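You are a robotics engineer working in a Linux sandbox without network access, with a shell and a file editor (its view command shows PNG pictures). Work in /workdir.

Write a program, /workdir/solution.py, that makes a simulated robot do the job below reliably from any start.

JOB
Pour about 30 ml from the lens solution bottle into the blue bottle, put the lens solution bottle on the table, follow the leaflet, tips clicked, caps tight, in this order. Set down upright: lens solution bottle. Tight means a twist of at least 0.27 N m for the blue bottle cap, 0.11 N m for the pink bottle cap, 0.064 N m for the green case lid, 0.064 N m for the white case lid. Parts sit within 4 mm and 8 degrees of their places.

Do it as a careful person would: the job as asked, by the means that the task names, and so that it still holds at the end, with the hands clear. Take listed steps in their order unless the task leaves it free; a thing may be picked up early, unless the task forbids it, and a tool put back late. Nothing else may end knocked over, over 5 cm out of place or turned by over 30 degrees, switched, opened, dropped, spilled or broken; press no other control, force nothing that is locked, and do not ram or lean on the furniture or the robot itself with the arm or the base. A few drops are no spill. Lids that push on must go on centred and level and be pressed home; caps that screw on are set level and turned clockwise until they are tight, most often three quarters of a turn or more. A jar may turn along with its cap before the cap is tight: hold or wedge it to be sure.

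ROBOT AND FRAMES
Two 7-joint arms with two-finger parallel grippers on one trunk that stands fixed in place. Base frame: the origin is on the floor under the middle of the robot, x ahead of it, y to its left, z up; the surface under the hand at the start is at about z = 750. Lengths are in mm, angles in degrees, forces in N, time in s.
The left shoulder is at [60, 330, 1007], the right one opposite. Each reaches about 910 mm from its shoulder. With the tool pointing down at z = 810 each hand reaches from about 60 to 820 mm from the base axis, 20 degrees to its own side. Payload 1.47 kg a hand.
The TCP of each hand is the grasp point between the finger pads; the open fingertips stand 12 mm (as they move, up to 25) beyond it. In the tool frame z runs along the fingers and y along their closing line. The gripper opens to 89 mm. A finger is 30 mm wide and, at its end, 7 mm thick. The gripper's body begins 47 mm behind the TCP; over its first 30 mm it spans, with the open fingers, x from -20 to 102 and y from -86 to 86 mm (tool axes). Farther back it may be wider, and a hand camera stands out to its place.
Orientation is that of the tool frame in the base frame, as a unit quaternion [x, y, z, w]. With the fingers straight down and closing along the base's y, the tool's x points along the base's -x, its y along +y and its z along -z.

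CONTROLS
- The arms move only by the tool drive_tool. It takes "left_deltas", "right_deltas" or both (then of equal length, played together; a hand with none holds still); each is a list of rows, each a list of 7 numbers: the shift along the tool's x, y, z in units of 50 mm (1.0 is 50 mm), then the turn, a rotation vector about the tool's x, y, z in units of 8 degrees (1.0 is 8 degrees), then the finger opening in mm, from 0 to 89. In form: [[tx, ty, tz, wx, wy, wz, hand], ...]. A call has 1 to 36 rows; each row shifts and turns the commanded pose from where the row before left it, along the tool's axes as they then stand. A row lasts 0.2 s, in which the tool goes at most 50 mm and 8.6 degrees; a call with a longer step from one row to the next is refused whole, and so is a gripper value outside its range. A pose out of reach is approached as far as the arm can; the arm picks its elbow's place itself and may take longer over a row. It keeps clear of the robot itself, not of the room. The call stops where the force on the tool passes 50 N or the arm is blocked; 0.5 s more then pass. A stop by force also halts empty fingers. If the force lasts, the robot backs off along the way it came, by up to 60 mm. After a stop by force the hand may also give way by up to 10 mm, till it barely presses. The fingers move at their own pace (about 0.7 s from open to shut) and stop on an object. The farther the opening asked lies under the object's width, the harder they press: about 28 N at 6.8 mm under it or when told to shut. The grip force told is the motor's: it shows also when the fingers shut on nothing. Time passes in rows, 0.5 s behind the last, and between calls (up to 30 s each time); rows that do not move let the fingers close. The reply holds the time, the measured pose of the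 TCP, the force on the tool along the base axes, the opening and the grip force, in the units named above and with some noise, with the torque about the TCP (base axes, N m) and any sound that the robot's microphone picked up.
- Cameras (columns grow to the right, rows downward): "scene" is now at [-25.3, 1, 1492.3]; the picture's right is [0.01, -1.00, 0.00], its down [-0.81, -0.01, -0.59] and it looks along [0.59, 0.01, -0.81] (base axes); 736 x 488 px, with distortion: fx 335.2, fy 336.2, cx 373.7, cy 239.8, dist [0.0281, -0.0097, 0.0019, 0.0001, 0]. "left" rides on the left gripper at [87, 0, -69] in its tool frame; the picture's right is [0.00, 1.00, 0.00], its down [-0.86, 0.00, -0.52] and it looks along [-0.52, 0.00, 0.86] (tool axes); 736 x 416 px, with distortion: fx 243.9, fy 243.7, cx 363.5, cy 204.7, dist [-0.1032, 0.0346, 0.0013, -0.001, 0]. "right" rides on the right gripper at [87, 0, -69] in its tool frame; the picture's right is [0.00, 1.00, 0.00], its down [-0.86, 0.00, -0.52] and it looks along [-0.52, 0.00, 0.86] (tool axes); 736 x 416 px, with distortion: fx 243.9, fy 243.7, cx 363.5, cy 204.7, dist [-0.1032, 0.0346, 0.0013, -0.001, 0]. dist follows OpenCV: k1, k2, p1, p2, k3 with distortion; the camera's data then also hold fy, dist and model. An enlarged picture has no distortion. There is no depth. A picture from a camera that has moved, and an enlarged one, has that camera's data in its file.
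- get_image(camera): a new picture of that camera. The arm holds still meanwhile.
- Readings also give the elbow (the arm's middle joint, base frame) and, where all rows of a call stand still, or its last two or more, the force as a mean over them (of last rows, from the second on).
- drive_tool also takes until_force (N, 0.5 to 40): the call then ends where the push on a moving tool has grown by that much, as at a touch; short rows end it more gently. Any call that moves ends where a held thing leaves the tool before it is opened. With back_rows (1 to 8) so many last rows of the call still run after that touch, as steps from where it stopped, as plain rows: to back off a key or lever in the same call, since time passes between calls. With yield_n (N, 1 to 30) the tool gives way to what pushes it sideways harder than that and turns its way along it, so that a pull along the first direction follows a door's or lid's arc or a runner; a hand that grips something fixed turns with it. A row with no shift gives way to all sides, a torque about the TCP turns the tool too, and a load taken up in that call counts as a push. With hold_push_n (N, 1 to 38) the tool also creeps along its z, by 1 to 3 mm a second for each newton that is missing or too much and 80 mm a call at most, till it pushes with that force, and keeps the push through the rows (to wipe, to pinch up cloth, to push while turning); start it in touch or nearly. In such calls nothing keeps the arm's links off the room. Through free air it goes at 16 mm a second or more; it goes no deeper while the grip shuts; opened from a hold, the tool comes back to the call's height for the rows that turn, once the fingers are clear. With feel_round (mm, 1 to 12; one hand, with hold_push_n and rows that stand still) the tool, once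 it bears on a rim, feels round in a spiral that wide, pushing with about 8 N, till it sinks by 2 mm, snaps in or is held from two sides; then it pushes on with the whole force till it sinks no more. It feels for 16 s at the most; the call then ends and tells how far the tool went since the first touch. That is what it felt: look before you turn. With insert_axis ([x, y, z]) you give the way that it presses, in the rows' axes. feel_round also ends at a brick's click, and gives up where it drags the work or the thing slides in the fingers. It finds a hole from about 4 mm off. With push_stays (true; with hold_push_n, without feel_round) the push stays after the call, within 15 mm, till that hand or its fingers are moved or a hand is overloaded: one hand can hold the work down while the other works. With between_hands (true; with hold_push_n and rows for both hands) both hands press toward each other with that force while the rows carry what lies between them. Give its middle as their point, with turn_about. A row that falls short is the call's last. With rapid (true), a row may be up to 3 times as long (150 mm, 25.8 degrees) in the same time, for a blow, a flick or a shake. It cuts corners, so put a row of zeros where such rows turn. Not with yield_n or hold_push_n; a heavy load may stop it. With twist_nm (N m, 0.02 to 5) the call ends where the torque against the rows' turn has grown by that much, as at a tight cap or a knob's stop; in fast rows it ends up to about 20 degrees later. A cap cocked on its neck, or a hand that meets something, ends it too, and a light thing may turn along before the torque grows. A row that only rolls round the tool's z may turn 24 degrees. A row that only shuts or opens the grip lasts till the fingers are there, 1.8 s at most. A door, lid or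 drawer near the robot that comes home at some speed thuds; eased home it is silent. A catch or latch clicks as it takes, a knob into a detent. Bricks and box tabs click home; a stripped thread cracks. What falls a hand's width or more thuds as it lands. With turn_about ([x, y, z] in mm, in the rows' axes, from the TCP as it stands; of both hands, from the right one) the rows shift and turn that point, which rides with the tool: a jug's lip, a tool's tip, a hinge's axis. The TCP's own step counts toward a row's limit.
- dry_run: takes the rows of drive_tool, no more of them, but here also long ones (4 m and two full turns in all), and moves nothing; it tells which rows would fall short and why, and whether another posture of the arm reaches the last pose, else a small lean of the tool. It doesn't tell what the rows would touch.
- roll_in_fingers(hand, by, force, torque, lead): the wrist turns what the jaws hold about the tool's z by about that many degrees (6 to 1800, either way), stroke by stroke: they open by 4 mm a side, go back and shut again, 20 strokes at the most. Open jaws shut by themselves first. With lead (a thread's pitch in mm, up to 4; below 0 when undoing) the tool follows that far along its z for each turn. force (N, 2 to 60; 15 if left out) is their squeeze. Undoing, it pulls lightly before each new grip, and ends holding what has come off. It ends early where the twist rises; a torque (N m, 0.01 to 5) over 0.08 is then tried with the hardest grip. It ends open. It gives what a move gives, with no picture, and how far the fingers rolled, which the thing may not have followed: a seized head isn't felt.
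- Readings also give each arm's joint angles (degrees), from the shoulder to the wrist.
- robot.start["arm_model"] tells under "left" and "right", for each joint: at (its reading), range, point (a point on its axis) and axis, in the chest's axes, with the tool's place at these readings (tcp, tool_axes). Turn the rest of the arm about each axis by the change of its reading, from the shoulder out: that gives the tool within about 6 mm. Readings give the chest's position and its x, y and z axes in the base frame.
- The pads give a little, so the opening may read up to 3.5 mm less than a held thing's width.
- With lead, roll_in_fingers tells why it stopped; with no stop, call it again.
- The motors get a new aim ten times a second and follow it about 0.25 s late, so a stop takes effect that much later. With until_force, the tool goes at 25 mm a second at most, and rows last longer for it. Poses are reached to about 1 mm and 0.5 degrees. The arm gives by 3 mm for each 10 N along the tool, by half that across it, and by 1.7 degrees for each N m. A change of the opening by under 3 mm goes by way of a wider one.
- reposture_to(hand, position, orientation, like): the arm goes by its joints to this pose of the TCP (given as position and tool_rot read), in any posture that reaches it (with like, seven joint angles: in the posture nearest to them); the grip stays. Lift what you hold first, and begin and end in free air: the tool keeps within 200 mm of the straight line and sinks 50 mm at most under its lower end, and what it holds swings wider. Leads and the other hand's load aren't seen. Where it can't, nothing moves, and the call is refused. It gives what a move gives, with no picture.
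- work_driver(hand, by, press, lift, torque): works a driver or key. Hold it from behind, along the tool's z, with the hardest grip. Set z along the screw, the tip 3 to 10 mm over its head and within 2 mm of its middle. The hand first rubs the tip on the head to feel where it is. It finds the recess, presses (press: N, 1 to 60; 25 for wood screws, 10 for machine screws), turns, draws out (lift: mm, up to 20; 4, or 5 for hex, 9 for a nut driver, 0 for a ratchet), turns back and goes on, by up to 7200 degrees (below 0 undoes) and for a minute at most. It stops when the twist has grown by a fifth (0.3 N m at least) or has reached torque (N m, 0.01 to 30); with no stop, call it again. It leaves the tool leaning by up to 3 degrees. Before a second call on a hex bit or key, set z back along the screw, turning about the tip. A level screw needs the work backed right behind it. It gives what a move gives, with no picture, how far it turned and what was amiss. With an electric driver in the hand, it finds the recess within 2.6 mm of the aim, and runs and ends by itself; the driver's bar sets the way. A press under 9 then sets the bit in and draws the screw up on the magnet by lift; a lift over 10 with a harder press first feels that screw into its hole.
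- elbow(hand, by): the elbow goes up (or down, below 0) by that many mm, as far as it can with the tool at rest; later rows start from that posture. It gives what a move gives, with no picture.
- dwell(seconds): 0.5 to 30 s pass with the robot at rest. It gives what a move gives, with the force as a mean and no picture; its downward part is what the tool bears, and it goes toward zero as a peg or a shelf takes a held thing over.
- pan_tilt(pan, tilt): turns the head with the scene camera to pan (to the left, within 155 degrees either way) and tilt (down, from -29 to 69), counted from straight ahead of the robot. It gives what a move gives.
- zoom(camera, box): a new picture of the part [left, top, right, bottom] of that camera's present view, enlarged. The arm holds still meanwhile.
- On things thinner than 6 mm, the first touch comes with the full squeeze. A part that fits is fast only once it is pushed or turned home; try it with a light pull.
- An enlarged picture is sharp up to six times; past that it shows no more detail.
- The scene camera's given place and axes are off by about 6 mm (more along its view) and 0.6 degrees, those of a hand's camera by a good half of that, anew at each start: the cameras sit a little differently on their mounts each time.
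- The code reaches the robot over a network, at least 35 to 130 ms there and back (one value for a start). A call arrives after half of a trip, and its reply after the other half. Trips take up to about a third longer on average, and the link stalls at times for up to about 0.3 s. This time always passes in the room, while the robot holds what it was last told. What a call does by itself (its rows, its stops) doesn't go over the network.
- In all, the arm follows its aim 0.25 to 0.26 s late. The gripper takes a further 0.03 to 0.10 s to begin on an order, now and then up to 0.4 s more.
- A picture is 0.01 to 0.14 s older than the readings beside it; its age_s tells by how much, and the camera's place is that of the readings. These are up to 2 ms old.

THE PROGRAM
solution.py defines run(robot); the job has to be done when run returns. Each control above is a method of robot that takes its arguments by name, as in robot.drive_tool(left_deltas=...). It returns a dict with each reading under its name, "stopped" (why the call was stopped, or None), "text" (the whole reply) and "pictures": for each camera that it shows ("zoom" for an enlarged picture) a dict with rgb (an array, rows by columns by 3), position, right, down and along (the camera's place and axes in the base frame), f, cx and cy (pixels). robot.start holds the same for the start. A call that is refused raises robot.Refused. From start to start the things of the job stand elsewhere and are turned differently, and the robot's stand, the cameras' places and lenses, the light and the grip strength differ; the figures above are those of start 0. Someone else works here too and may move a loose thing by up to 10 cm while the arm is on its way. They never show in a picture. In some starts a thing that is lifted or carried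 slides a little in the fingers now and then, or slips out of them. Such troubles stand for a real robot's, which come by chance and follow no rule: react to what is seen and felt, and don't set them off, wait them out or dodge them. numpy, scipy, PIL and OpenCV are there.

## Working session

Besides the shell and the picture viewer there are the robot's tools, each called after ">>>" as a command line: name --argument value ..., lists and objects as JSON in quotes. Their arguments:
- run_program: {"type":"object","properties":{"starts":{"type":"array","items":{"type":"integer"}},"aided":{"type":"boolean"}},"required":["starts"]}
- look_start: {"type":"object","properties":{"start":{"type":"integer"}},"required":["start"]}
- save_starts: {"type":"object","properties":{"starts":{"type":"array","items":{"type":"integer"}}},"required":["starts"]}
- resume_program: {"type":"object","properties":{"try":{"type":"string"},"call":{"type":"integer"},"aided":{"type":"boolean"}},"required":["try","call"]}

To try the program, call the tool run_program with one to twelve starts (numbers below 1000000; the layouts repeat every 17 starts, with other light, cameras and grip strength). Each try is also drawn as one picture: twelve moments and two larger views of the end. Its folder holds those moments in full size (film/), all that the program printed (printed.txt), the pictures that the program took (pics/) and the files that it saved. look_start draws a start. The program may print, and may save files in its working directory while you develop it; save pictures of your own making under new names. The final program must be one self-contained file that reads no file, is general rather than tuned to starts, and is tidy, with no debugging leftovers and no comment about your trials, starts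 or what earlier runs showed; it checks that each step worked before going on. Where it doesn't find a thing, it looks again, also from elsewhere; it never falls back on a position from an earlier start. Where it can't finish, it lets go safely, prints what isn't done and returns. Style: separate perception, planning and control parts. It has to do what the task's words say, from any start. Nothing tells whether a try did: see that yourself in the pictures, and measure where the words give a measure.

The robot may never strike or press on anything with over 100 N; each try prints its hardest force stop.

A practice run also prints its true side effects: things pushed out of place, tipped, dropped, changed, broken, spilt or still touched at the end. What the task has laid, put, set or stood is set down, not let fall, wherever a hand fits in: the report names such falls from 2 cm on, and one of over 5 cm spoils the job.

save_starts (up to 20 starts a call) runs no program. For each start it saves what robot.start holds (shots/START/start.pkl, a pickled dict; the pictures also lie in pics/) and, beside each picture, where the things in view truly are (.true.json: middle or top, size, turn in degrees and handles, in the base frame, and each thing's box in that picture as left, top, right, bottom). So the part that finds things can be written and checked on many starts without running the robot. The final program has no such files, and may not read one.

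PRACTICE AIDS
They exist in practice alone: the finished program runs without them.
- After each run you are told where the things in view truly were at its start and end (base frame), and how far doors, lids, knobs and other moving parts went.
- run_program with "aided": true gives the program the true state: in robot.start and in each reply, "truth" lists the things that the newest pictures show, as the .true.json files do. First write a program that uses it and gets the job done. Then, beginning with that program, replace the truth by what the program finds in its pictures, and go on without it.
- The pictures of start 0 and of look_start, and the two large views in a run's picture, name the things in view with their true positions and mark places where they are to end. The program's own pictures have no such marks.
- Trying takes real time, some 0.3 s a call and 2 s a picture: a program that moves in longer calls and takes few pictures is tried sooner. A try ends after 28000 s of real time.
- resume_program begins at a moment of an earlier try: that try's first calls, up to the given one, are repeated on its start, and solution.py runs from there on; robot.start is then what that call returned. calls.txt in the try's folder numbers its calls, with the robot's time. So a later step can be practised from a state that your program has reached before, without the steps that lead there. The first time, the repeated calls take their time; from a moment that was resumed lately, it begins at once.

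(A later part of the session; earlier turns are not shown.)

```bash
cd /workdir; cat src/b_survey.py
```

```text
# =============================================================================
# Perception: what stands where
# =============================================================================

TABLE_HEIGHT = 750.0
MAP_STEP = 4.0
MAP = np.mgrid[190:870:MAP_STEP, -640:680:MAP_STEP, 0:1].transpose(1, 2, 3, 0)[:, :, 0]


@dataclass
class World:
    """The board, the leaflet behind it, the bare table top, other people's clutter and the parts last seen.

    seated: the names of the parts that sit in the caddy and go where it goes, in the order of their seating.
    attempt: how often the present step has failed, which makes the plans vary.
    """
    board: Thing
    leaflet: Thing
    on_table: np.ndarray = None
    wood: np.ndarray = None
    covered: np.ndarray = None
    clutter: list = field(default_factory=list)
    things: dict = field(default_factory=dict)
    seated: list = field(default_factory=list)
    attempt: int = 0

    @property
    def table_height(self):
        return self.board.p[2] - BOARD_THICKNESS

    def inside_board(self, points):
        """How far points lie inside the board's edge."""
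        return np.min((165, 320) - np.abs((points - self.board.p) @ self.board.R)[..., :2], axis=-1)

    def off_leaflet(self, points):
        """At least how far points are from the leaflet and its stand."""
        behind, aside, height = np.moveaxis((points - self.leaflet.p) @ self.leaflet.R, -1, 0)
        lean = math.radians(LEAFLET_LEAN)
        return np.max([height * math.sin(lean) - behind * math.cos(lean), np.abs(aside) - 230,
                       height - LEAFLET_HEIGHT, behind - 220], axis=0)

    def support(self, points, margin=0.0):
        return np.where(self.inside_board(points) > -margin, self.board.p[2], self.table_height)

    def others(self, *names):
        return [thing for name, thing in self.things.items() if name not in names]

    def room_round(self, points, *ignored):
        """How far points are from the nearest part."""
        columns = np.array([column for thing in self.others(*ignored) for column in thing.columns] + [(0, 0, 0, 0)])
        return (np.linalg.norm(points[..., None, :2] - columns[:, :2], axis=-1) - columns[:, 2]).min(axis=-1)

    def model(self, name):
        """A part as it looks now, at the origin."""
        thing = Thing.named(name, np.zeros(3))
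        return replace(thing, shape=caddy_with(self.seated)) if name == "caddy" else thing

    def in_its_seat(self, name):
        seat, thing = SEATS[name], self.model(name)
        base = self.things[seat.base]
        return replace(thing, p=base.at(seat.place), R=rot_z(base.yaw), match=1.0,
                       sunk=0.0 if thing.shape in (CAP, LID) else seat.depth)

    def update(self, thing):
        """Notes where a part is; the caddy takes its contents along."""
        self.things[thing.name] = thing
        for name in self.seated if thing.name == "caddy" else ():
            seated = self.in_its_seat(name)
            self.things[name] = replace(seated, p=at_height(seated.p, self.things[name].p[2]))
        return thing

    def doubt(self, name):
        """Notes that a part was not seen at its place; if it was seated, the caddy may have gone."""
        for doubted in {name, "caddy" if name in self.seated else name}:
            self.things[doubted] = replace(self.things[doubted], match=0.0)

    def note_seated(self, name, seated=True):
        if seated:
            self.things[name] = self.in_its_seat(name)
            self.seated.append(name)
        else:
            self.seated.remove(name)
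            del self.things[name]
        self.things["caddy"] = replace(self.things["caddy"], shape=caddy_with(self.seated))


def board_colour(views):
    """The usual colour of the pale things that lie in front of the robot."""
    middle = MAP[(np.abs(MAP[..., 0] - 440) < 150) & (np.abs(MAP[..., 1] + 40) < 260)] + TABLE_HEIGHT * UP
    pixels = np.vstack([cv2.remap(view.rgb, view.project(middle[None]), None, cv2.INTER_NEAREST)[0] for view in views])
    pale = pixels[pixels[:, 2] > 0.5 * pixels[:, 0]]
    return np.median(pale[pale[:, 1] > 0.6 * np.percentile(pale[:, 1], 80)], axis=0)


def find_workplace(views):
    """Finds the board, the leaflet's foot and the bare wood."""
    board = Thing("board", BOARD, "pale", vec(450, -40, TABLE_HEIGHT + BOARD_THICKNESS))
    board = search([board.moved(0, turn * UP) for turn in range(-16, 17, 4)], views[1::2], 230, 14)
    board = refine(search([board.moved(0, turn * UP) for turn in range(-3, 4)], views, 20, 3), views, reach=5)
    foot = Thing("leaflet", LEAFLET_FOOT, "pale", at_height(board.at(vec(240, 0, 0)), TABLE_HEIGHT), board.R)
    behind = [view.without([board], 8) for view in views]
    guesses = [foot.moved(vec(0, side, 0), turn * UP) for turn in range(-24, 25, 2) for side in (-100, 0, 100)]
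    foot = search(guesses, behind, 72, 6)
    world = World(board, foot)
    colours = np.array([view.sample(MAP + TABLE_HEIGHT * UP) for view in views])
    tints = colours[..., 1:] / (colours[..., :1] + 0.02)
    border = np.abs(world.inside_board(MAP) + 20) < 10
    wood = np.all(np.abs(tints - np.nanmedian(tints[:, border], axis=(0, 1))) < (0.09, 0.15), axis=-1)
    wood = ndimage.binary_closing(wood.any(axis=0))
    pieces = ndimage.label(ndimage.binary_opening(wood | (world.inside_board(MAP) > -12), iterations=3))[0]
    table = pieces == np.median(pieces[world.inside_board(MAP) > 0])
    hull = cv2.convexHull(np.argwhere(table)[:, ::-1].astype(np.int32))
    world.on_table = cv2.fillConvexPoly(np.zeros(table.shape, np.uint8), hull, 1) > 0
    world.wood = wood & world.on_table
    world.covered = ~wood & world.on_table & (np.isfinite(colours[..., 0]).sum(axis=0) > 1)
    return world


def find_clutter(world):
    """Columns over whatever stands on the table and is no part of the job; wide things count as tall."""
    ground = MAP + world.table_height * UP
    covered = world.covered & (world.inside_board(MAP) < -12) & (world.off_leaflet(ground) > 10)
    for thing in world.others():
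        covered &= np.linalg.norm((MAP - thing.p)[..., :2], axis=-1) > thing.shape.radius + 0.3 * thing.shape.height + 8
    pieces, count = ndimage.label(ndimage.binary_opening(covered, iterations=2))
    depth = MAP_STEP * ndimage.distance_transform_edt(pieces)
    heights = [45.0 if depth[pieces == piece].max(initial=0) < 30 else 180.0 for piece in range(count + 1)]
    return [(*MAP[row, column, :2], 17.0, world.table_height + heights[pieces[row, column]])
            for row, column in np.argwhere(pieces) if row % 5 == 0 and column % 5 == 0]


def likeness(colours, paint):
    """How well colours fit a paint, from 0 to 1."""
    light = colours.mean(axis=-1)
    red, green, blue = np.moveaxis(colours, -1, 0) / (light + 0.05)
    cool = np.minimum(9 * (blue - red) - 0.2, 3.5 - 4 * np.abs(blue - red) - 5 * np.abs(red + blue - 2 * green))
    tests = {
        "blue": lambda: np.minimum(4 * (blue - green) - 0.4, 6 * (green - red)),
        "pink": lambda: np.minimum(5 * (0.6 * red + 0.4 * blue - green), np.minimum(1 + 3 * (red - blue), 6 * (blue - green))),
        "green": lambda: 5 * (green - np.maximum(red, blue)),
        "dark": lambda: np.minimum(cool, 6 * (0.8 - light)),
        "white": lambda: np.minimum(cool, 5 * (light - 0.7)),
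        "clear": lambda: 3 * (blue - 0.3),
    }
    return np.clip(tests[paint](), 0, 1)


def blobs(views, paint, z, radius, allowed, count):
    """The places at a height where a paint stands out most from what lies round it, and by how much."""
    layers = np.sort([likeness(view.sample(MAP + z * UP), paint) for view in views], axis=0)
    known = np.isfinite(layers).sum(axis=0)
    fused = np.nan_to_num(np.take_along_axis(layers, (np.maximum(known - 1, 0) // 3)[None], axis=0)[0])
    smooth = ndimage.gaussian_filter(fused, 0.4 * radius / MAP_STEP)
    ring = np.round(circle((1.5 * radius + 8) / MAP_STEP, 0, count=8)[:, :2]).astype(int)
    around = np.sort([np.roll(smooth, step, axis=(0, 1)) for step in ring], axis=0)[-3]
    strength = np.where(allowed, smooth - around, 0.0)
    peaks = (strength > 0.08) & (strength == ndimage.maximum_filter(strength, int(2 * radius / MAP_STEP) + 1))
    return sorted(zip(MAP[peaks], strength[peaks]), key=lambda blob: -blob[1])[:count]


def upright_guesses(name, place, world):
    """The part standing with its coloured piece at a place, turned every way that matters."""
    thing = replace(world.model(name), p=at_height(place, world.support(place)))
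    if thing.shape.round:
        return [thing]
    anchor = CUPS["green"] if thing.shape is CASE else np.zeros(3)
    return [replace(thing, p=thing.p - rot_z(yaw) @ anchor, R=rot_z(yaw)) for yaw in range(0, 360, 8)]


def lying_guesses(name, place, world):
    shape = PARTS[name][0]
    turns = [(rot_z(yaw) @ rot_y(tilt), height) for tilt, height in shape.rests
             for yaw in (range(0, 360, 15) if tilt < 180 else [0])]
    return [Thing.named(name, at_height(place, world.support(place) + height) - shape.height / 2 * R[:, 2], R)
            for R, height in turns]


def candidates(name, views, world, allowed):
    """Likely poses of a part in wide views, each with a score."""
    shape, paint = PARTS[name]
    allowed = allowed & (world.inside_board(MAP) > (-330 if shape is LENS_BOTTLE else -150))
    radius = {"caddy": 48.0, "case": 12.0}.get(name, shape.radius)
    places = blobs(views, paint, world.board.p[2] + min(shape.height / 2, 20), radius, allowed, 6 if shape.round else 3)
    reach, step = max(10.0, 0.55 * radius, 0.2 * shape.height), 2.0 + radius / 40
    found = [(search(upright_guesses(name, place, world), views, reach, step), strength) for place, strength in places]
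    if shape.rests and all(thing.match < 0.6 for thing, _ in found):
        lying = [(search(lying_guesses(name, place, world), views, reach, step), strength) for place, strength in places[:3]]
        found += [(replace(thing, match=thing.match - 0.1), strength) for thing, strength in lying]
    return [(thing.match + 0.2 * strength, thing) for thing, strength in found if thing.match > 0.3]


def find_parts(names, views, world):
    """Puts the named parts into the world where wide views show them; what is not seen stays where it was."""
    allowed = world.on_table & (world.off_leaflet(MAP + world.table_height * UP) > 10)
    carried = world.seated if "caddy" in names else ()
    scored = [(0.55 if thing.match else 0.0, thing) for thing in world.others() if thing.name in names]
    free = allowed & (world.room_round(MAP, *names, *carried) > 4)
    for name in names:
        scored += candidates(name, views, world, free)
    missing = set(names)
    for _, thing in sorted(scored, key=lambda entry: (entry[1].name != "caddy", -entry[0])):
        ignored = (*missing, *carried) if "caddy" in missing else missing
        if thing.name in missing and world.room_round(thing.middle, *ignored) > 0.5 * min(thing.shape.radius, 18):
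            missing.remove(thing.name)
            old = world.things.get(thing.name)
            in_place = old and old.match and flat_distance(old.middle, thing.middle) < 10
            if thing is not old and not (in_place and abs(old.lean - thing.lean) > 20):
                world.update(refine(thing, views, reach=4))
    for name in missing - {"caddy"}:
        world.things.pop(name, None)


def free_spots(world, near, radius, on_board, *ignored):
    """Places where a thing of this radius has room to stand, those nearest to a wished place first."""
    if on_board:
        room = world.inside_board(MAP)
    else:
        room = MAP_STEP * ndimage.distance_transform_edt(world.wood & (world.inside_board(MAP) < 0))
    spots = MAP[::4, ::4][room[::4, ::4] > radius]
    spots = spots[world.room_round(spots, *ignored) > radius + 12]
    order = np.argsort(np.linalg.norm((spots - near)[:, :2], axis=1))
    return [at_height(spot, world.support(spot)) for spot in spots[order]]


def unobstructed(view, thing, others):
    """The view without the things that may hide a part of this one."""
    reach = np.linalg.norm(thing.middle - view.eye)
    return view.without([other for other in others if other.top[2] > thing.p[2] + 9 and other.name != "caddy"
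                         and np.linalg.norm(other.top - view.eye) < reach + 0.5 * thing.shape.radius])


def locate(thing, view, reach):
    """A part close to where it is expected, fitted to a near view."""
    turns = (0,) if thing.shape.round and thing.lean < 5 else (-8, -4, 0, 4, 8) if reach > 5 else (0,)
    coarse = search([thing.moved(0, turn * UP) for turn in turns], [view], reach, 1.0 if reach < 10 else 1.5)
    return refine(coarse, [view])


def locate_loose(thing, view, reach, world):
    """As locate, for a part that may stand or lie otherwise than it seemed."""
    found = locate(thing, view, reach)
    if found.match > 0.8 and not thing.fallen:
        return found
    kinds = {}
    for guess in upright_guesses(thing.name, thing.middle, world) + lying_guesses(thing.name, thing.middle, world):
        kinds.setdefault(round(guess.lean), []).append(guess)
    others = [refine(search(guesses, [view], reach, 1.5), [view]) for guesses in kinds.values()]
    return max([found, *others], key=lambda fit: fit.match + 0.05 * (fit is found) + 0.1 * (not fit.fallen))


def locate_by_cup(case, colour, view, reach):
    """The case, shifted so that one of its cups is just where a near view shows it."""
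    cup = Thing("cup", CUP_RIMS[colour], colour, case.at(CUPS[colour]))
    found = locate(cup, view, reach)
    return replace(case.moved(found.p - cup.p), match=found.match)


def top_patterns(thing, view, slides):
    """The tints seen on a part's top if it lay lower by each of some lengths, as unit vectors."""
    colours = view.sample(thing.at(square_grid(12, 0.6) + thing.shape.height * UP) - slides[:, None, None] * UP)
    tints = np.ma.masked_invalid(colours / (colours.mean(axis=-1, keepdims=True) + 0.05))
    return unit((tints - tints.mean(axis=1, keepdims=True)).filled(0.0).reshape(len(slides), -1))


def as_first_held(held, view):
    """How a part that has just been gripped appears to sit; later views of it are compared with this."""
    held = refine(held, [view], freedoms(np.eye(3), np.eye(3)[:2], 0.5, 1.0))
    if held.paint == "white" and not held.fallen:
        return replace(held, match=1.0, pattern=top_patterns(held, view, np.zeros(1))[0])
    return held


def slid_down(held, view):
    """A held part fitted to a view by letting it slide straight down between the pads."""
    if held.pattern is not None:
        slides = np.arange(-8.0, 10.0, 0.25)
        scores = top_patterns(held, view, slides) @ held.pattern
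        return replace(held.moved(-slides[scores.argmax()] * UP), match=scores.max())
    coarse = search([held.moved(-slide * UP) for slide in range(-3, 18)], [view], 0.0, 1.0)
    return refine(coarse, [view], freedoms([UP]))


def track_glass(held, view, R):
    """The held lens bottle fitted to the thin lines of its outline; it may slide and swing between the pads."""
    for step, reach, swings in ((1.0, 14.0, range(-15, 16, 3)), (0.35, 1.5, (-2, -1, 0, 1, 2))):
        shifts, found = square_grid(reach, step) @ R.T[[0, 2, 1]], []
        for swing in swings:
            guess = held.moved(0, swing * R[:, 1])
            guess = guess.moved(held.top - guess.top)
            points, normals = silhouette([guess.at(solid) for solid in held.shape.solids], view.eye, 2.0)
            clear = (points - guess.p) @ guess.R[:, 2] > 60
            rim, rim_normals = points_along(guess.at(circle(11, held.shape.height)), view.eye, 1.0)
            scores = view.alignment(np.vstack([points[clear], rim]) + shifts[:, None],
                                    np.vstack([normals[clear], rim_normals])).mean(axis=1)
            found.append(replace(guess.moved(shifts[scores.argmax()]), match=scores.max()))
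        held = max(found, key=lambda guess: guess.match)
    return held
```

```bash
cd /workdir; cat src/e_handling.py src/g_assembly.py src/h_job.py
```

```text
# =============================================================================
# Control: looking, taking and putting down with two hands
# =============================================================================

class Handling:
    """The two hands, what they know of the world, and the moves that all steps are made of."""

    def __init__(self, robot):
        self.robot = robot
        self.hands = {name: Hand(robot, name) for name in SIDE}
        self.world = None

    def other(self, hand):
        return next(other for other in self.hands.values() if other is not hand)

    def stances(self):
        return {name: hand.stance for name, hand in self.hands.items()}

    def room(self, hand, *ignored):
        return Room(self.world, self.other(hand).stance, ignored)

    def thing(self, name):
        if name not in self.world.things:
            raise Setback(f"the {name} was not found")
        return self.world.things[name]

    # ----- Moving

    def start_course(self, course):
        """Takes the course's hand to its first working pose."""
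        if course is None:
            raise Setback("no arm has a clear way")
        hand = self.hands[course.end.chain.name]
        hand.travel(course.path, opening=None if hand.load else course.width)
        return hand

    def go(self, hand, pose, *ignored):
        lowest = carrying_height(hand.stance, self.world) if hand.load else TRAVEL_HEIGHT
        self.start_course(best_course(hand.stance, [(0, [pose])], self.room(hand, *ignored), lowest))

    def check_way(self, hand, path, *ignored):
        if not walk(hand.stance, path, self.room(hand, *ignored), 0.5):
            raise Setback(f"there is no room for the {hand.name} hand")

    def park(self, hand):
        """Takes an empty hand out of the way; where no straight path will do, it rises and goes by its joints."""
        if flat_distance(hand.p, PARKED[hand.name].p) > 20:
            course = best_course(hand.stance, [(0, [PARKED[hand.name]])], self.room(hand))
            if course:
                hand.move(*course.path)
            else:
                hand.follow([hand.stance.within_reach(hand.aim.at_height(max(hand.p[2], 1100.0)))], speed=20.0)
        hand.untwist()
        if hand.opening != OPEN:
            hand.grip(OPEN)

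    def park_empty_hands(self):
        for hand in sorted(self.hands.values(), key=lambda hand: -hand.p[2]):
            if not hand.load:
                self.park(hand)

    # ----- Looking

    def survey(self, attempt):
        """Looks over the whole table and finds the parts that are neither held nor seated."""
        views = []
        for hand in self.hands.values():
            own = [hand.glance().without([hand.held])] if hand.load else []
            for pose in () if hand.load else survey_poses(hand.name, attempt):
                course = best_course(hand.stance, [(0, [pose])], self.room(hand), pose.p[2])
                if course:
                    own.append(self.start_course(course).glance())
            for view in own:
                view.hide_spheres(*self.other(hand).stance.spheres())
            if not self.world:
                hand.camera.board_colour = board_colour(own)
            if not hand.load:
                self.park(hand)
            views += own
        world = self.world or find_workplace(views)
        if world.board.match < 0.2:
            raise Setback("the work board was not found")
        held = [hand.load.name for hand in self.hands.values() if hand.load]
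        find_parts([name for name in PARTS if name not in (*held, *world.seated)], views, world)
        if not self.world:
            world.clutter = find_clutter(world)
        self.world = world

    def calibrate_camera(self, hand):
        caddy, views = self.thing("caddy"), []
        for options in calibration_options(hand.name, caddy):
            course = best_course(hand.stance, options, self.room(hand))
            if course:
                views.append(unobstructed(self.start_course(course).look(caddy.top, 95), caddy, self.world.others()))
        self.park(hand)
        camera = copy.copy(hand.camera)
        caddy = calibrate(hand.camera, views, caddy) if len(views) > 2 else replace(caddy, match=0.0)
        if caddy.match < 0.5 or min(refine(caddy, [view], reach=1.0).match for view in views) < 0.4:
            hand.camera.shift, hand.camera.twist = camera.shift, camera.twist
            self.world.doubt("caddy")
            raise Setback("the views of the caddy do not agree")
        self.world.update(caddy)

    def locate(self, hand, name, reach):
        """Takes a close look at a part where it was last seen."""
        thing = self.thing(name)
        view = hand.look(thing.middle, max(1.2 * thing.shape.radius, 0.55 * thing.shape.height) + reach + 5)
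        view.hide_spheres(*self.other(hand).stance.spheres())
        view = unobstructed(view, thing, self.world.others(name) + [hand.held for hand in self.hands.values() if hand.load])
        if thing.shape is CASE and hand.load and hand.load.shape is LID:
            found = locate_by_cup(thing, hand.load.paint, view, reach)
        elif thing.shape.rests and name not in self.world.seated and reach > 4:
            found = locate_loose(thing, view, reach, self.world)
        else:
            found = locate(thing, view, reach)
        if found.match < (0.35 if thing.shape in (BOTTLE, LENS_BOTTLE) else 0.55):
            self.world.doubt(name)
            raise Setback(f"the {name} is not where it was")
        return self.world.update(found)

    def inspect(self, name):
        """Sends a hand to take a close look at a part."""
        hand = self.start_course(viewing_course(self.stances(), self.thing(name), self.world))
        found = self.locate(hand, name, 12 if name == "caddy" else 6)
        self.park(hand)
        return found

    def view_of_load(self, hand):
        held = hand.held
        return hand.look(held.middle - 4 * UP, max(held.shape.radius, 0.5 * held.shape.height) + 16)

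    def check_load(self, hand):
        """Looks at the held part and notes how it has slid in the fingers; tells whether that could be made out."""
        if hand.load.shape is LENS_BOTTLE:
            view = hand.glance()
            seen = track_glass(hand.held, view, hand.R).seen_from(hand.p, hand.R)
            if seen.match > 0.5 and np.any(np.abs(seen.top - hand.load.top) > (1.6, 9.0, 3.0)):
                hand.load = seen
            return seen.match > 0.5
        view = self.view_of_load(hand)
        seen = slid_down(hand.load_look.carried(hand.p, hand.R), view).seen_from(hand.p, hand.R)
        slide, clear = seen.p - hand.load_look.p, seen.match > 0.6 * hand.load_look.match
        if clear and np.linalg.norm(slide) > 1.0:
            hand.load, hand.load_look = hand.load.moved(slide), hand.load_look.moved(slide)
        return clear

    def require_firm_hold(self, hand):
        if not self.check_load(hand) and self.world.attempt < 4:
            raise Setback(f"the {hand.load.name} has shifted in the fingers")

    # ----- Taking and putting down

    def take(self, course, name):
        """Picks up a part along a planned course; returns the hand."""
        hand, expected = self.start_course(course), self.thing(name)
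        heading, tilt = course.end.pose.heading, course.end.pose.tilt
        thing = self.locate(hand, name, 18)
        if abs(thing.lean - expected.lean) > 20:
            raise Setback(f"the {name} does not rest as it seemed to")
        pose = grasp_pose(thing, heading, tilt)
        before = hand.stance.within_reach(before_grasp(thing, pose))
        self.check_way(hand, [before, pose], name)
        hand.move(before, speed=15.0)
        try:
            if hand.touch(pose, 6.0, speed=5.0):
                raise Setback(f"the fingers met something at the {name}")
            if thing.shape is not LENS_BOTTLE and not thing.fallen:
                thing = self.locate(hand, name, 4)
            pose = grasp_pose(thing, heading, tilt)
            hand.settle(pose, within=0.7)
            self.close_on(hand, thing)
        except Setback:
            hand.move(before, speed=10.0)
            raise
        load = thing.seen_from(hand.p, hand.R)
        hand.load, hand.load_width = load.moved(-load.at(grip_for(thing).height * UP) * (0, 1, 0)), hand.width
        del self.world.things[name]
        if thing.shape is not LENS_BOTTLE:
            view = self.view_of_load(hand)
            hand.load_look = as_first_held(hand.held, view).seen_from(hand.p, hand.R)
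        hand.move(pose.raised(30), speed=8.0)
        return hand

    def close_on(self, hand, thing):
        opening = hand.opening
        if abs(hand.grip(0.0) - grip_for(thing).held) > 3.0:
            hand.grip(opening)
            raise Setback(f"the fingers did not close on the {thing.name}")

    def let_go(self, hand, thing):
        """Opens the fingers and draws them clear of the part, which now stands as given."""
        width = release_width(hand.stance)
        hand.load = None
        self.world.update(thing)
        hand.grip(width)
        hand.move(hand.stance.within_reach(before_grasp(thing, hand.aim)), speed=10.0)

    def put_down(self, hand, targets):
        """Stands the held part on the first of some free places that the hand can reach."""
        self.check_load(hand)
        for target in targets:
            course = put_course(hand.stance, target, 0.0, self.room(hand))
            if course:
                break
        else:
            raise Setback(f"there is no place for the {hand.load.name}")
        self.start_course(course)
        if not hand.touch(course.poses[-1].raised(-25), 3.0, speed=3.0):
            hand.move(course.poses[0], speed=8.0)
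            raise Setback(f"the {target.name} did not meet the table")
        if hand.held.lowest > target.p[2] + 5 and self.check_load(hand) and hand.held.lowest > target.p[2] + 5:
            hand.move(course.poses[0], speed=8.0)
            raise Setback(f"something is in the way under the {target.name}")
        reach = 8 + min(hand.held.lean, 14)
        self.let_go(hand, replace(target, p=at_height(hand.held.middle, target.p[2]), match=1.0))
        self.locate(hand, target.name, reach)

    def move_part(self, name, targets, tilts=ANY_GRIP):
        course, target = transfer(self.stances(), self.thing(name), targets, 0.0, self.world, tilts)
        hand = self.take(course, name)
        self.put_down(hand, [target, *targets])
        self.park(hand)

    def stand_up(self, name):
        """Stands a fallen part on its foot; what the hand cannot turn in one go takes another round."""
        for _ in range(4):
            if not self.thing(name).fallen:
                return
            self.move_part(name, resting_places(self.thing(name), self.world))
        raise Setback(f"the {name} does not stay upright")


# =============================================================================
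# Control: the steps of the leaflet
# =============================================================================

TRIES_AT_A_SEAT = 16
TIGHT = {"blue cap": 0.27, "pink cap": 0.11, "green lid": 0.064, "white lid": 0.064}
THREAD_PITCH = 3.0
THREAD_LENGTH = {CAP: 4.0, LID: 3.0}


def is_tight(name, twists):
    """One twist far above what is asked will do, or several that are clearly above it."""
    return twists[-1] > 1.3 * TIGHT[name] + 0.07 or sum(twist > 1.15 * TIGHT[name] + 0.035 for twist in twists) >= 5


class Assembly(Handling):
    """Seats the parts in the caddy and screws the caps and lids tight."""

    def fetch(self, name):
        """Takes a part in a hand that can bring it to its seat, if need be by way of the board's middle."""
        for _ in range(2):
            self.stand_up(name)
            thing, seat = self.thing(name), self.world.in_its_seat(name)
            course, _ = transfer(self.stances(), thing, [seat], SEATS[name].depth, self.world)
            if course:
                return self.take(course, name)
            self.move_part(name, standing_places(thing, self.world, vec(400, 0, 0)))
        raise Setback(f"no arm can bring the {name} to its place")

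    def seat(self, name):
        if name in self.world.seated:
            self.confirm_seated(name)
            return
        seat, hand = SEATS[name], self.fetch(name)
        self.start_course(put_course(hand.stance, self.world.in_its_seat(name), seat.depth, self.room(hand)))
        self.locate(hand, seat.base, 12 if seat.base == "caddy" else 6)
        self.require_firm_hold(hand)
        target = self.world.in_its_seat(name)
        self.insert(hand, target)
        self.let_go(hand, target)
        self.world.note_seated(name)
        self.check_seated(self.locate(hand, name, 4))
        self.park(hand)

    def check_seated(self, thing):
        if flat_distance(thing.p, self.world.in_its_seat(thing.name).p) > 4.0:
            raise Setback(f"the {thing.name} sits off its place")

    def confirm_seated(self, name):
        """A second look at a part that seemed to be amiss; if it really is, it counts as loose again."""
        try:
            self.inspect(name)
        except Setback:
            if self.world.things[name].match == 0.0:
                self.world.note_seated(name, False)
            raise

    def insert(self, hand, target):
        """Lowers the part by touch till it is home; where it catches on a rim, tries again a little to the side."""
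        seat, misses = SEATS[target.name], []
        for _ in range(TRIES_AT_A_SEAT):
            pose = pose_holding(hand.load, target, hand.aim.heading).shifted(likely_opening(misses))
            entry = pose.raised(seat.depth + 2.5)
            if not hand.touch(entry.raised(2), 4.0, speed=4.0):
                hand.settle(entry)
                hand.touch(pose.raised(-4 - 0.8 * seat.push), seat.push, speed=1.5)
            if target.shape is TIP and "snap" in hand.reply["text"]:
                return
            if hand.held.p[2] > target.p[2] + 2.0:
                self.check_load(hand)
            if -3.0 < hand.held.p[2] - target.p[2] < 2.0:
                return
            if hand.held.p[2] < target.p[2]:
                break
            misses.append(hand.held.p - target.p)
            hand.move(hand.aim.at_height(max(entry.p[2], hand.p[2]) + 3), speed=5.0)
        hand.move(hand.aim.at_height(entry.p[2] + 30), speed=8.0)
        raise Setback(f"the {target.name} does not go in")

    def tighten_cap(self, name):
        cap, bottle = self.thing(name), self.thing(name.replace("cap", "bottle"))
        hold, turn = capping_courses(self.stances(), cap, bottle, self.world)
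        holder = self.start_course(hold)
        shift = (self.locate(holder, name, 8).p - bottle.p) * (1, 1, 0)
        before, pose = (pose.shifted(shift) for pose in hold.poses)
        holder.move(before, speed=10.0)
        try:
            if holder.touch(pose, 6.0, speed=4.0):
                raise Setback(f"the fingers met something at the {bottle.name}")
            holder.settle(pose, within=0.6)
            self.close_on(holder, bottle)
            self.screw(name, turn)
        finally:
            holder.grip(hold.width)
            holder.move(before, speed=10.0)
        self.park_empty_hands()

    def tighten_lid(self, name):
        """The caddy holds the case; the push on the lid keeps the caddy from turning, or nearly so."""
        self.screw(name, lid_course(self.stances(), self.thing(name), self.world))
        self.park_empty_hands()
        self.inspect("caddy")

    def screw(self, name, course):
        """Turns a cap or lid clockwise, stroke by stroke, till it is well past the twist that counts as tight."""
        hand = self.start_course(course)
        thing, before = self.locate(hand, name, 6), hand.aim
        start, span = turning_pose(thing, course.poses[1].heading), course.poses[1].heading - course.poses[-1].heading
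        twists, turned = [0.0], 0.0
        try:
            hand.move(start.at_height(before.p[2] - 20), speed=10.0)
            if hand.touch(start, 6.0, speed=3.0):
                raise Setback(f"the fingers met something at the {name}")
            hand.settle(start)
            while not is_tight(name, twists):
                if turned > 900:
                    raise Setback(f"the {name} does not get tight")
                hand.move(start, ease=False)
                self.close_on(hand, thing)
                self.stroke(hand, name, start.turned(-span).raised(-2.5), twists)
                turned += start.heading - hand.aim.heading
                hand.grip(course.width)
        finally:
            lowest = self.world.in_its_seat(name).p[2] - THREAD_LENGTH[thing.shape]
            self.world.update(replace(thing, p=at_height(thing.p, max(thing.p[2] - THREAD_PITCH * turned / 360, lowest))))
            hand.grip(course.width)
            hand.move(hand.aim.at_height(before.p[2]), speed=10.0)
        self.locate(hand, name, 8)

    def stroke(self, hand, name, end, twists):
        """One clockwise stroke under a light push, in small steps once the thread bites; notes the twists."""
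        pushed, deeper = hand.aim.at_height(end.p[2]), 0.0
        if twists[-1] < 0.05:
            hand.follow([pushed, end], turn=3.0, ease=False, twist_nm=0.08)
            twists.append(self.twist(hand))
        else:
            hand.move(pushed, ease=False)
        while not is_tight(name, twists) and hand.aim.heading > end.heading + 1:
            deeper = min(deeper + 0.7 * (hand.force[2] < 5.0), 2.8)
            hand.move(replace(end.raised(-deeper), heading=max(hand.aim.heading - 2.5, end.heading)), ease=False)
            twists.append(self.twist(hand))

    def twist(self, hand):
        readings = [hand.moment[2]]
        while np.mean(readings) > 0.04 and len(readings) < 3:
            hand.hold_still(1)
            readings.append(hand.moment[2])
        return np.mean(readings)


# =============================================================================
# Control: the whole job
# =============================================================================

class Job(Pouring, Assembly):
    """Runs the steps in their order; after a setback it looks over the table again and repeats the step."""

    ATTEMPTS = 8

    def steps(self):
        def each(words, action, *names):
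            return [(words.format(name), functools.partial(action, name)) for name in names]

        return [
            ("find the parts", self.get_ready),
            ("pour 30 ml into the blue bottle", self.fill),
            ("stand the lens bottle on the table", self.stand_lens_bottle),
            *each("seat the {}", self.seat, "blue bottle", "pink bottle", "blue tip", "pink tip", "blue cap", "pink cap"),
            *each("tighten the {}", self.tighten_cap, "blue cap", "pink cap"),
            *each("seat the {}", self.seat, "case", "green lid"),
            *each("tighten the {}", self.tighten_lid, "green lid"),
            *each("seat the {}", self.seat, "white lid"),
            *each("tighten the {}", self.tighten_lid, "white lid"),
            ("check the finished set", self.check_result),
        ]

    def carry_out(self):
        steps = self.steps()
        try:
            while steps and self.achieve(*steps[0]):
                del steps[0]
        finally:
            self.achieve("clear the hands", self.clear_hands)
        print("Not done: " + "; ".join(words for words, _ in steps) if steps else "The job is done.")

    def achieve(self, words, action):
        for attempt in range(self.ATTEMPTS):
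            try:
                if self.world:
                    self.world.attempt = attempt
                if attempt:
                    self.park_empty_hands()
                    self.survey(attempt)
                    self.clear_hands()
                action()
                return True
            except (Setback, self.robot.Refused) as setback:
                print(f"Could not {words} at attempt {attempt + 1}: {setback}")
        return False

    def clear_hands(self):
        self.park_empty_hands()
        for hand in self.hands.values():
            if hand.load:
                self.put_down(hand, resting_places(hand.held, self.world))
                self.park(hand)

    def get_ready(self):
        """Finds the parts, and how the cameras sit; a part that stays unseen is looked for again when its turn comes."""
        if not self.world:
            for hand in self.hands.values():
                hand.untwist()
            self.survey(0)
        for name in PARTS if self.world.attempt < 2 else ():
            self.thing(name)
        for hand in self.hands.values():
            if not hand.camera.shift.any():
                self.calibrate_camera(hand)

    def check_result(self):
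        for name in ("lens bottle", *TIGHT):
            self.inspect(name)


def run(robot):
    Job(robot).carry_out()
```

```bash
cd /workdir; cat src/c_steps.py src/f_pouring.py src/b_level.py
```

```text
# =============================================================================
# Planning: the poses for each kind of step
# =============================================================================

PARKED = {name: Pose(vec(250, 560 * side, 1150), 0.0) for name, side in SIDE.items()}
PARKED_JOINTS = vec(-50, -32, 0, 116, 0, 96, -50)
SIDE_GRIP = (70,)
ANY_GRIP = (0, -12, 12, -22, 22)


@dataclass(frozen=True)
class Grip:
    """Where on its axis a part is held, the opening before, during and after the hold, and the point on the pads.

    That point lies inset from the fingertips' end, and aside from their middle, away from the camera.
    """
    height: float
    approach: float
    held: float
    release: float
    inset: float = 0.0
    aside: float = 0.0


GRIPS = {BOTTLE: Grip(34, 48, 34.8, 44), TIP: Grip(12, 28, 10.5, 22), CAP: Grip(14, 45, 31.8, 39),
         LID: Grip(5, 42, 30.7, 35), CASE: Grip(10, 75, 62.8, 70), LENS_BOTTLE: Grip(72, OPEN, 65.2, OPEN, 13.5)}
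FALLEN_GRIPS = {BOTTLE: Grip(40, 52, 34.8, 44, 7, 0), TIP: Grip(8.4, 38, 23, 32, 4.5, 10),
                CAP: Grip(20, 48, 31.8, 39, 5, 3), LID: Grip(6.5, 44, 30.7, 37, 4, 8)}


def grip_for(thing):
    return (FALLEN_GRIPS if thing.fallen else GRIPS)[thing.shape]


def grasp_pose(thing, heading, tilt=0.0):
    """A fallen part is gripped with its top toward the camera, so that tilting the hand stands it up."""
    grip = grip_for(thing)
    if thing.fallen and thing.lean < 170:
        heading = wrap(azimuth(thing.R[:, 2]), heading)
    if not thing.shape.round:
        heading = thing.yaw + 90 + 180 * round((heading - thing.yaw - 90) / 180)
    height = grip.height + (0.0 if grip.inset else abs(tilt) / 6)
    return pose_with(vec(-grip.aside, 0, finger_reach(grip.held) - grip.inset), thing.at(height * UP), heading, tilt)


def before_grasp(thing, pose):
    if thing.shape is LENS_BOTTLE:
        return pose.backed(75)
    return pose.raised(thing.shape.height - grip_for(thing).height + 35)


def headings_for(thing):
    if thing.fallen and thing.lean < 170:
        return (azimuth(thing.R[:, 2]),)
    return range(0, 360, 10) if thing.shape.round else (thing.yaw - 90, thing.yaw + 90)


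def righting_tilts(thing):
    """Tilts for gripping a fallen part, first those that leave the hand most room to turn it upright."""
    grip, angles = grip_for(thing), np.radians(np.arange(max(55 - thing.lean, -30), 12, 3))
    corner = (15 + grip.aside * np.sign(-angles)) * np.abs(np.sin(angles)) + grip.inset * np.cos(angles)
    room = thing.at(grip.height * UP)[2] - thing.lowest - 2.0
    return np.degrees(angles[corner <= max(room, corner.min())])


def upright_tilt(load):
    """The hand's tilt at which the held part is upright."""
    return wrap(math.degrees(math.atan2(load.R[0, 2], -load.R[2, 2])), 90.0)


def pose_holding(load, target, heading, lean=0.0):
    """The pose in which a held part stands at a target, upright or leaning on an edge."""
    tilt = upright_tilt(load) - lean
    if not load.shape.round:
        heading = wrap(target.yaw - azimuth(Pose(load.p, 0.0, tilt).R @ load.R[:, 0]), heading)
    pose = pose_with(load.p, target.p, heading, tilt)
    return pose.raised(target.p[2] - load.carried(pose.p, pose.R).lowest) if lean else pose


def carrying_height(stance, world):
    """The lowest height of the TCP at which a load passes over the loose parts."""
    tops = [thing.top[2] for thing in world.others("lens bottle", *world.seated)] + [world.things["caddy"].top[2]]
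    return stance.pose.p[2] - stance.load.carried(stance.pose.p, stance.pose.R).lowest + max(tops) + 14


def pick_courses(stance, thing, room, tilts):
    """Ways to take a part; each ends with the part lifted."""
    grip, tilts = grip_for(thing), righting_tilts(thing) if thing.fallen else tilts
    poses = [grasp_pose(thing, heading, tilt) for heading in headings_for(thing) for tilt in tilts]
    across = max(0.0, -SIDE[stance.chain.name] * thing.p[1]) / 300
    options = [(across + abs(pose.tilt - tilts[0]) / (3 if thing.fallen else 10), [before_grasp(thing, pose), pose])
               for pose in poses]
    for course in courses(replace(stance, width=grip.approach), options, room):
        pose = course.end.pose
        holding = replace(course.end, width=grip.held, load=thing.seen_from(pose.p, pose.R))
        lifted = list(holding.along([pose.raised(30)], 30.0, 8.0))[-1]
        if lifted:
            yield replace(course, end=lifted)


def release_width(stance):
    return max(GRIPS[stance.load.shape].release, stance.width + 8 * (stance.load.shape is TIP))


def put_course(stance, target, depth, room):
    """A way to bring the held part over a target, to lower it there and to let go.

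    A part that was gripped lying is left leaning by as much as the hand cannot tilt so near the table.
    """
    load, options = stance.load, []
    leans = [0.0] if load.shape is LENS_BOTTLE else {max(upright_tilt(load) - most, 0.0) for most in range(48, 76, 4)}
    for heading, lean in itertools.product(range(0, 360, 10) if load.shape.round else [0], leans):
        pose = pose_holding(load, target, heading, lean)
        options.append((lean / 3, [pose.raised(depth + (50 if depth else 35)), pose.raised(depth), pose]))
    return best_course(stance, options, room, carrying_height(stance, room.world), load=None, width=release_width(stance))


def likely_opening(misses):
    """The offset at which a seat's opening most likely lies, given those at which a part has met its rim."""
    grid = square_grid(2.7, 0.3)
    chances = np.exp(-np.sum(grid ** 2, axis=1) / 1.5)
    for miss in misses:
        chances *= np.where(np.linalg.norm((grid - miss)[:, :2], axis=1) < 0.6, 0.15, 1.0)
    return grid[np.argmax((distance.cdist(grid, grid) < 0.7) @ chances)]


def transfer(stances, thing, targets, depth, world, tilts=(0,)):
    """The best way for one arm to take a part to the first of some targets that can be reached: (pick, target)."""
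    rooms = {name: Room(world, other_arm(stances, name), [thing.name]) for name in stances}
    picks = [pick for name, stance in stances.items()
             for pick in itertools.islice(pick_courses(stance, thing, rooms[name], tilts), 1 if thing.shape.round else 2)]
    for target in targets if picks else ():
        found = [(pick, put_course(pick.end, target, depth, rooms[pick.end.chain.name])) for pick in picks]
        found = [(pick.cost + put.cost, pick) for pick, put in found if put]
        if found:
            return min(found, key=lambda entry: entry[0])[1], target
    return None, None


def other_arm(stances, name):
    return next(stance for key, stance in stances.items() if key != name)


def standing_places(thing, world, near, room=None, count=12):
    """The part standing on free spots, well apart, near a wished place."""
    on_board, chosen = thing.shape is not LENS_BOTTLE, []
    for spot in free_spots(world, near, room or thing.shape.radius + 18, on_board, thing.name):
        if len(chosen) < count and all(flat_distance(spot, other) > 30 for other in chosen):
            chosen.append(spot)
    yaws = [0.0] if thing.shape.round else [world.things["caddy"].yaw + turn for turn in (0, 90, 180)]
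    return [Thing.named(thing.name, spot, rot_z(yaw)) for spot in chosen for yaw in yaws]


def resting_places(thing, world):
    """Where to put down a held part: the lens bottle on the bare table, anything else on the board close by."""
    if thing.shape is LENS_BOTTLE:
        return standing_places(thing, world, world.board.at(vec(230, 410, 0)))
    return standing_places(thing, world, thing.p, thing.shape.radius + 30) + standing_places(thing, world, thing.p)


# ----- Caps and lids

def holding_pose(bottle, heading, tilt):
    return pose_with(vec(0, 0, 14), bottle.at(46 * UP), heading, tilt)


def turning_pose(thing, heading):
    return grasp_pose(thing, heading).raised(2.0 if thing.shape is CAP else 0.0)


def turning_course(stance, thing, room, spans):
    """A way to a cap or lid and the widest clockwise stroke for which there is room."""
    options = []
    for span, heading in itertools.product(spans, range(0, 360, 6 if min(spans) > 30 else 3)):
        start = turning_pose(thing, heading)
        stroke = [start.turned(-angle) for angle in np.linspace(0, span, 2 + span // 25)]
        options.append((120 / span, [before_grasp(thing, start), *stroke]))
    return best_course(stance, options, room, width=GRIPS[thing.shape].release + 1)


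def capping_courses(stances, cap, bottle, world):
    """A way for one arm to hold the bottle from the side and for the other to turn its cap: (hold, turn)."""
    found = []
    for name, stance in stances.items():
        turner = other_arm(stances, name)
        if not turning_course(turner, cap, Room(world, stance, [cap.name]), [36]):
            continue
        poses = [holding_pose(bottle, heading, tilt) for heading in range(0, 360, 8) for tilt in (70, 76, 82)]
        options = [(abs(pose.tilt - 76) / 20 + abs(wrap(pose.heading + 90 * SIDE[name])) / 120, [pose.backed(55), pose])
                   for pose in poses]
        holds = courses(replace(stance, width=48), options, Room(world, turner, [bottle.name, cap.name]))
        for hold in itertools.islice(holds, 12):
            turn = turning_course(turner, cap, Room(world, replace(hold.end, width=35), [cap.name]), [36, 60, 90])
            found += [(hold.cost + turn.cost, hold, turn)] if turn else []
            if len(found) % 3 == 0 and turn:
                break
    return min(found, key=lambda entry: entry[0])[1:] if found else (None, None)


def lid_course(stances, lid, world):
    found = [turning_course(stance, lid, Room(world, other_arm(stances, name), [lid.name]), [12, 18, 24, 36])
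             for name, stance in stances.items()]
    return min(filter(None, found), key=lambda course: course.cost, default=None)


# ----- Pouring

LIP_PATH = ((0, -70, 170), (45, -20, 80), (62, -4, 35), (70, -1, 17), (76, -1, 7.5), (79, -1, 6), (81, -2.5, 6))


def pouring_pose(load, mouth, heading, lean):
    """The pose in which the held bottle leans by so much, its lip on LIP_PATH: (lean, past the mouth, over it)."""
    leans, past, over = np.transpose(LIP_PATH)
    place = mouth + np.interp(lean, leans, past) * bearing(heading) + np.interp(lean, leans, over) * UP
    lip = load.top + 11.0 * np.cross(load.R[:, 2], (0, 1, 0))
    return pose_with(lip, place, heading, upright_tilt(load) - lean)


def in_sight(pose, point, width, obstacles):
    """Whether the hand's camera has a clear view, so wide, of a point."""
    columns = np.array([column for thing in obstacles for column in thing.columns])
    sight = np.linspace(point, pose.p + pose.R @ CAMERA_PLACE, 30)
    near = distance.cdist(sight[:, :2], columns[:, :2]) < columns[:, 2] + width / 2
    return not np.any(near & (sight[:, 2:] < columns[:, 3] + 4))


def watching_course(stance, bottle, heading, world, room):
    """A way to a pose from which the level in the bottle and the lip over it can be seen."""
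    options = []
    for side, angle, length in itertools.product((-1, 1), range(40, 131, 10), (220, 260, 300)):
        pose = pose_looking_at(bottle.at(50 * UP), length, heading + side * angle, CAMERA_TILT - 62)
        if in_sight(pose, bottle.at(22 * UP), 40, world.others(bottle.name, "lens bottle")):
            options.append((abs(angle - 85) / 40 + (length - 220) / 100, [pose]))
    return best_course(replace(stance, width=OPEN), options, room)


def pouring_courses(stance, watcher, bottle, world):
    """A way for the hand with the lens bottle to pour and for the other to watch: (pour, watch)."""
    options = [(0, [pouring_pose(stance.load, bottle.top, heading, lean) for lean in (0, 22, 45, 62, 70, 76, 88)])
               for heading in range(0, 360, 10)]
    room, found = Room(world, watcher, ["lens bottle"]), []
    for pour in itertools.islice(courses(stance, options, room, carrying_height(stance, world)), 10):
        watch = watching_course(watcher, bottle, pour.end.pose.heading, world, Room(world, pour.end, ["lens bottle"]))
        if watch and walk(pour.end, pour.poses[::-1], Room(world, watch.end, ["lens bottle"]), 0.5):
            found.append((pour.cost + watch.cost, pour, watch))
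        if len(found) == 3:
            break
    return min(found, key=lambda entry: entry[0])[1:] if found else (None, None)


def pouring_places(pick, stances, world):
    """Where the blue bottle could be filled: where it stands, if that will do, and free spots on the board."""
    bottle, watcher = world.things["blue bottle"], other_arm(stances, pick.end.chain.name)
    for place in [bottle, *standing_places(bottle, world, vec(450, 120, 0), count=20)]:
        if pouring_courses(pick.end, watcher, place, replace(world, things={**world.things, bottle.name: place}))[0]:
            yield place


# ----- Looking

def survey_poses(name, attempt):
    """Views from above, from the hand's own side across the table; they differ from one attempt to the next."""
    offset = 45 * min(attempt, 1) * bearing(137 * attempt)
    return [pose_looking_at(vec(x, SIDE[name] * y, 780) + offset, 400, 0.0) for x, y in ((400, 420), (470, 150), (380, -130))]


def calibration_options(name, caddy):
    """For each of several very different views of the caddy, the poses that come near it."""
    ahead = azimuth(caddy.p - SHOULDER[name])
    for turn, tilt in ((-90, 5), (-35, 50), (0, 20), (35, 50), (90, 5)):
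        yield [(abs(aside) / 20 + abs(lean) / 10 + (length - 270) / 60,
                [pose_looking_at(caddy.top, length, ahead + turn + aside, tilt + lean)])
               for aside in (-40, -20, 0, 20, 40) for lean in (-10, 0, 15) for length in (270, 330)]


def viewing_course(stances, thing, world):
    """A way for one of the hands to a clear view of a part."""
    taller = [other for other in world.others(thing.name) if other.top[2] > thing.top[2] + 9]
    poses = [pose_looking_at(thing.middle, 150 + thing.shape.height, heading, 0.0) for heading in range(0, 360, 30)]
    options = [(0 if not taller or in_sight(pose, thing.middle, 2 * thing.shape.radius, taller) else 2, [pose])
               for pose in poses]
    found = [best_course(stance, options, Room(world, other_arm(stances, name))) for name, stance in stances.items()]
    return min(filter(None, found), key=lambda course: course.cost, default=None)


# =============================================================================
# Control: pouring
# =============================================================================

DOSE, ENOUGH, AFTER_RUN = 30.0, 26.5, 4.5
NEWTONS_PER_ML, ML_PER_DEGREE = 0.00981, 12.0


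class Pouring(Handling):
    """Fills the blue bottle with one hand while the other hand's camera watches the level."""

    filled = 0.0

    def fill(self):
        if self.filled >= ENOUGH:
            return
        hand = self.take_lens_bottle()
        watcher = self.other(hand)
        pour, watch = pouring_courses(hand.stance, watcher.stance, self.thing("blue bottle"), self.world)
        self.start_course(pour)
        self.go(watcher, watch.poses[0])
        try:
            for lean in (45, 62, 70):
                self.locate(watcher, "blue bottle", 10)
                self.require_firm_hold(hand)
                self.lean_to(hand, lean)
            self.dose(hand, watcher)
        finally:
            if hand.load:
                self.lean_to(hand, 0)
        self.park(watcher)

    def take_lens_bottle(self):
        """Takes the lens bottle, after moving the blue bottle if the arms have no room to pour where it stands."""
        self.stand_up("blue bottle")
        for _ in range(3):
            lens, bottle = self.thing("lens bottle"), self.thing("blue bottle")
            pick, _ = transfer(self.stances(), lens, resting_places(lens, self.world), 0.0, self.world, SIDE_GRIP)
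            places = pouring_places(pick, self.stances(), self.world) if pick else iter(())
            first = next(places, None)
            if first is bottle:
                return self.take(pick, lens.name)
            if first:
                self.move_part(bottle.name, [first, *itertools.islice(places, 2)])
        raise Setback("there is no way to pour")

    def lean_to(self, hand, lean, speed=15.0, turn=3.0, ease=True):
        """Leans the lens bottle, keeping its lip on the way to the blue bottle's mouth."""
        now = upright_tilt(hand.load) - hand.aim.tilt
        between = [knot for knot in (22, 45, 62, 70, 76) if min(now, lean) + 2 < knot < max(now, lean) - 2]
        path = [pouring_pose(hand.load, self.thing("blue bottle").top, hand.aim.heading, knot)
                for knot in (*sorted(between, reverse=bool(lean < now)), lean)]
        if abs(lean - now) > 10:
            self.check_way(hand, path)
        hand.move(*path, speed=speed, turn=turn, ease=ease)

    def weigh(self, hand):
        return -np.mean([self.robot.dwell(seconds=10)[hand.name + "_mean force"][2] for _ in range(6)])

    def dose(self, hand, watcher):
        """Pours by the level that is seen. The weight lost checks it, and a limit to the lean backs it up."""
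        bottle, weight, before = self.thing("blue bottle"), self.weigh(hand), self.filled
        onset = 79.5 - (weight - 3.0) / NEWTONS_PER_ML / ML_PER_DEGREE
        lean, limit = onset - 4.0, onset + 2.5 + (DOSE - before) / ML_PER_DEGREE
        self.require_firm_hold(hand)
        self.lean_to(hand, lean, speed=3.0, turn=1.0)

        def wall():
            return far_wall(watcher.look(bottle.at(45 * UP), 48), bottle)

        empty = wall()
        for _ in range(5):
            stop_at = max(DOSE - AFTER_RUN, (DOSE + self.filled) / 2)
            while self.filled < stop_at and lean < limit:
                lean += 0.25 if self.filled < 18 else 0.12
                self.lean_to(hand, lean, ease=False)
                self.filled = np.clip(volume_risen_to(empty, wall()), self.filled - 2, self.filled + 10).clip(0)
            self.lean_to(hand, lean - 8, turn=4.0, ease=False)
            weighed = before + (weight - self.weigh(hand)) / NEWTONS_PER_ML
            seen = max(before, np.median([volume_risen_to(empty, wall()) for _ in range(3)]))
            self.filled = seen if abs(seen - weighed) < 10 else weighed
            if self.filled >= ENOUGH:
                return
            lean, limit = lean - 0.5, lean + (DOSE - self.filled) / ML_PER_DEGREE
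            self.lean_to(hand, lean, speed=3.0, turn=1.0)
        raise Setback("the blue bottle does not fill")

    def stand_lens_bottle(self):
        """Puts the lens bottle on the table, or makes sure that it stands there."""
        hand = next((hand for hand in self.hands.values() if hand.load), None)
        if hand:
            self.put_down(hand, resting_places(hand.held, self.world))
            self.park(hand)
        elif self.world.inside_board(self.inspect("lens bottle").p) > -LENS_BOTTLE.radius:
            self.move_part("lens bottle", resting_places(self.thing("lens bottle"), self.world), SIDE_GRIP)


# =============================================================================
# Perception: the liquid in the blue bottle
# =============================================================================

LEVELS = np.arange(8.0, 54.0, 0.5)
INNER_RADIUS, INNER_FLOOR = 16.8, 1.7


def far_wall(view, bottle):
    """The colours seen on the inside of the bottle's far wall, by level and round the wall."""
    away = azimuth(bottle.p - view.eye)
    arc = np.array([INNER_RADIUS * bearing(away + angle) for angle in np.linspace(-45, 45, 31)])
    return view.sample(bottle.p + arc + LEVELS[:, None, None] * UP)


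def volume_risen_to(before, after):
    """The ml up to the level below which the far wall has changed its look; 0 if there is no such level."""
    change = np.linalg.norm(after - before * np.nanmedian(after[-20:] / before[-20:]), axis=-1)
    changed = np.nan_to_num(np.clip(np.nanmedian(change, axis=1) / 0.2, 0, 1))
    steps = sum(ndimage.correlate1d(changed, np.repeat([0.5, -0.5], span) / span, mode="nearest") for span in (4, 12))
    above = np.cumsum(changed[::-1])[::-1] / np.arange(len(changed), 0, -1)
    best = np.argmax(steps - above)
    if steps[best] < 0.24:
        return 0.0
    return math.pi * INNER_RADIUS ** 2 * (LEVELS[best] - INNER_FLOOR) / 1000
```

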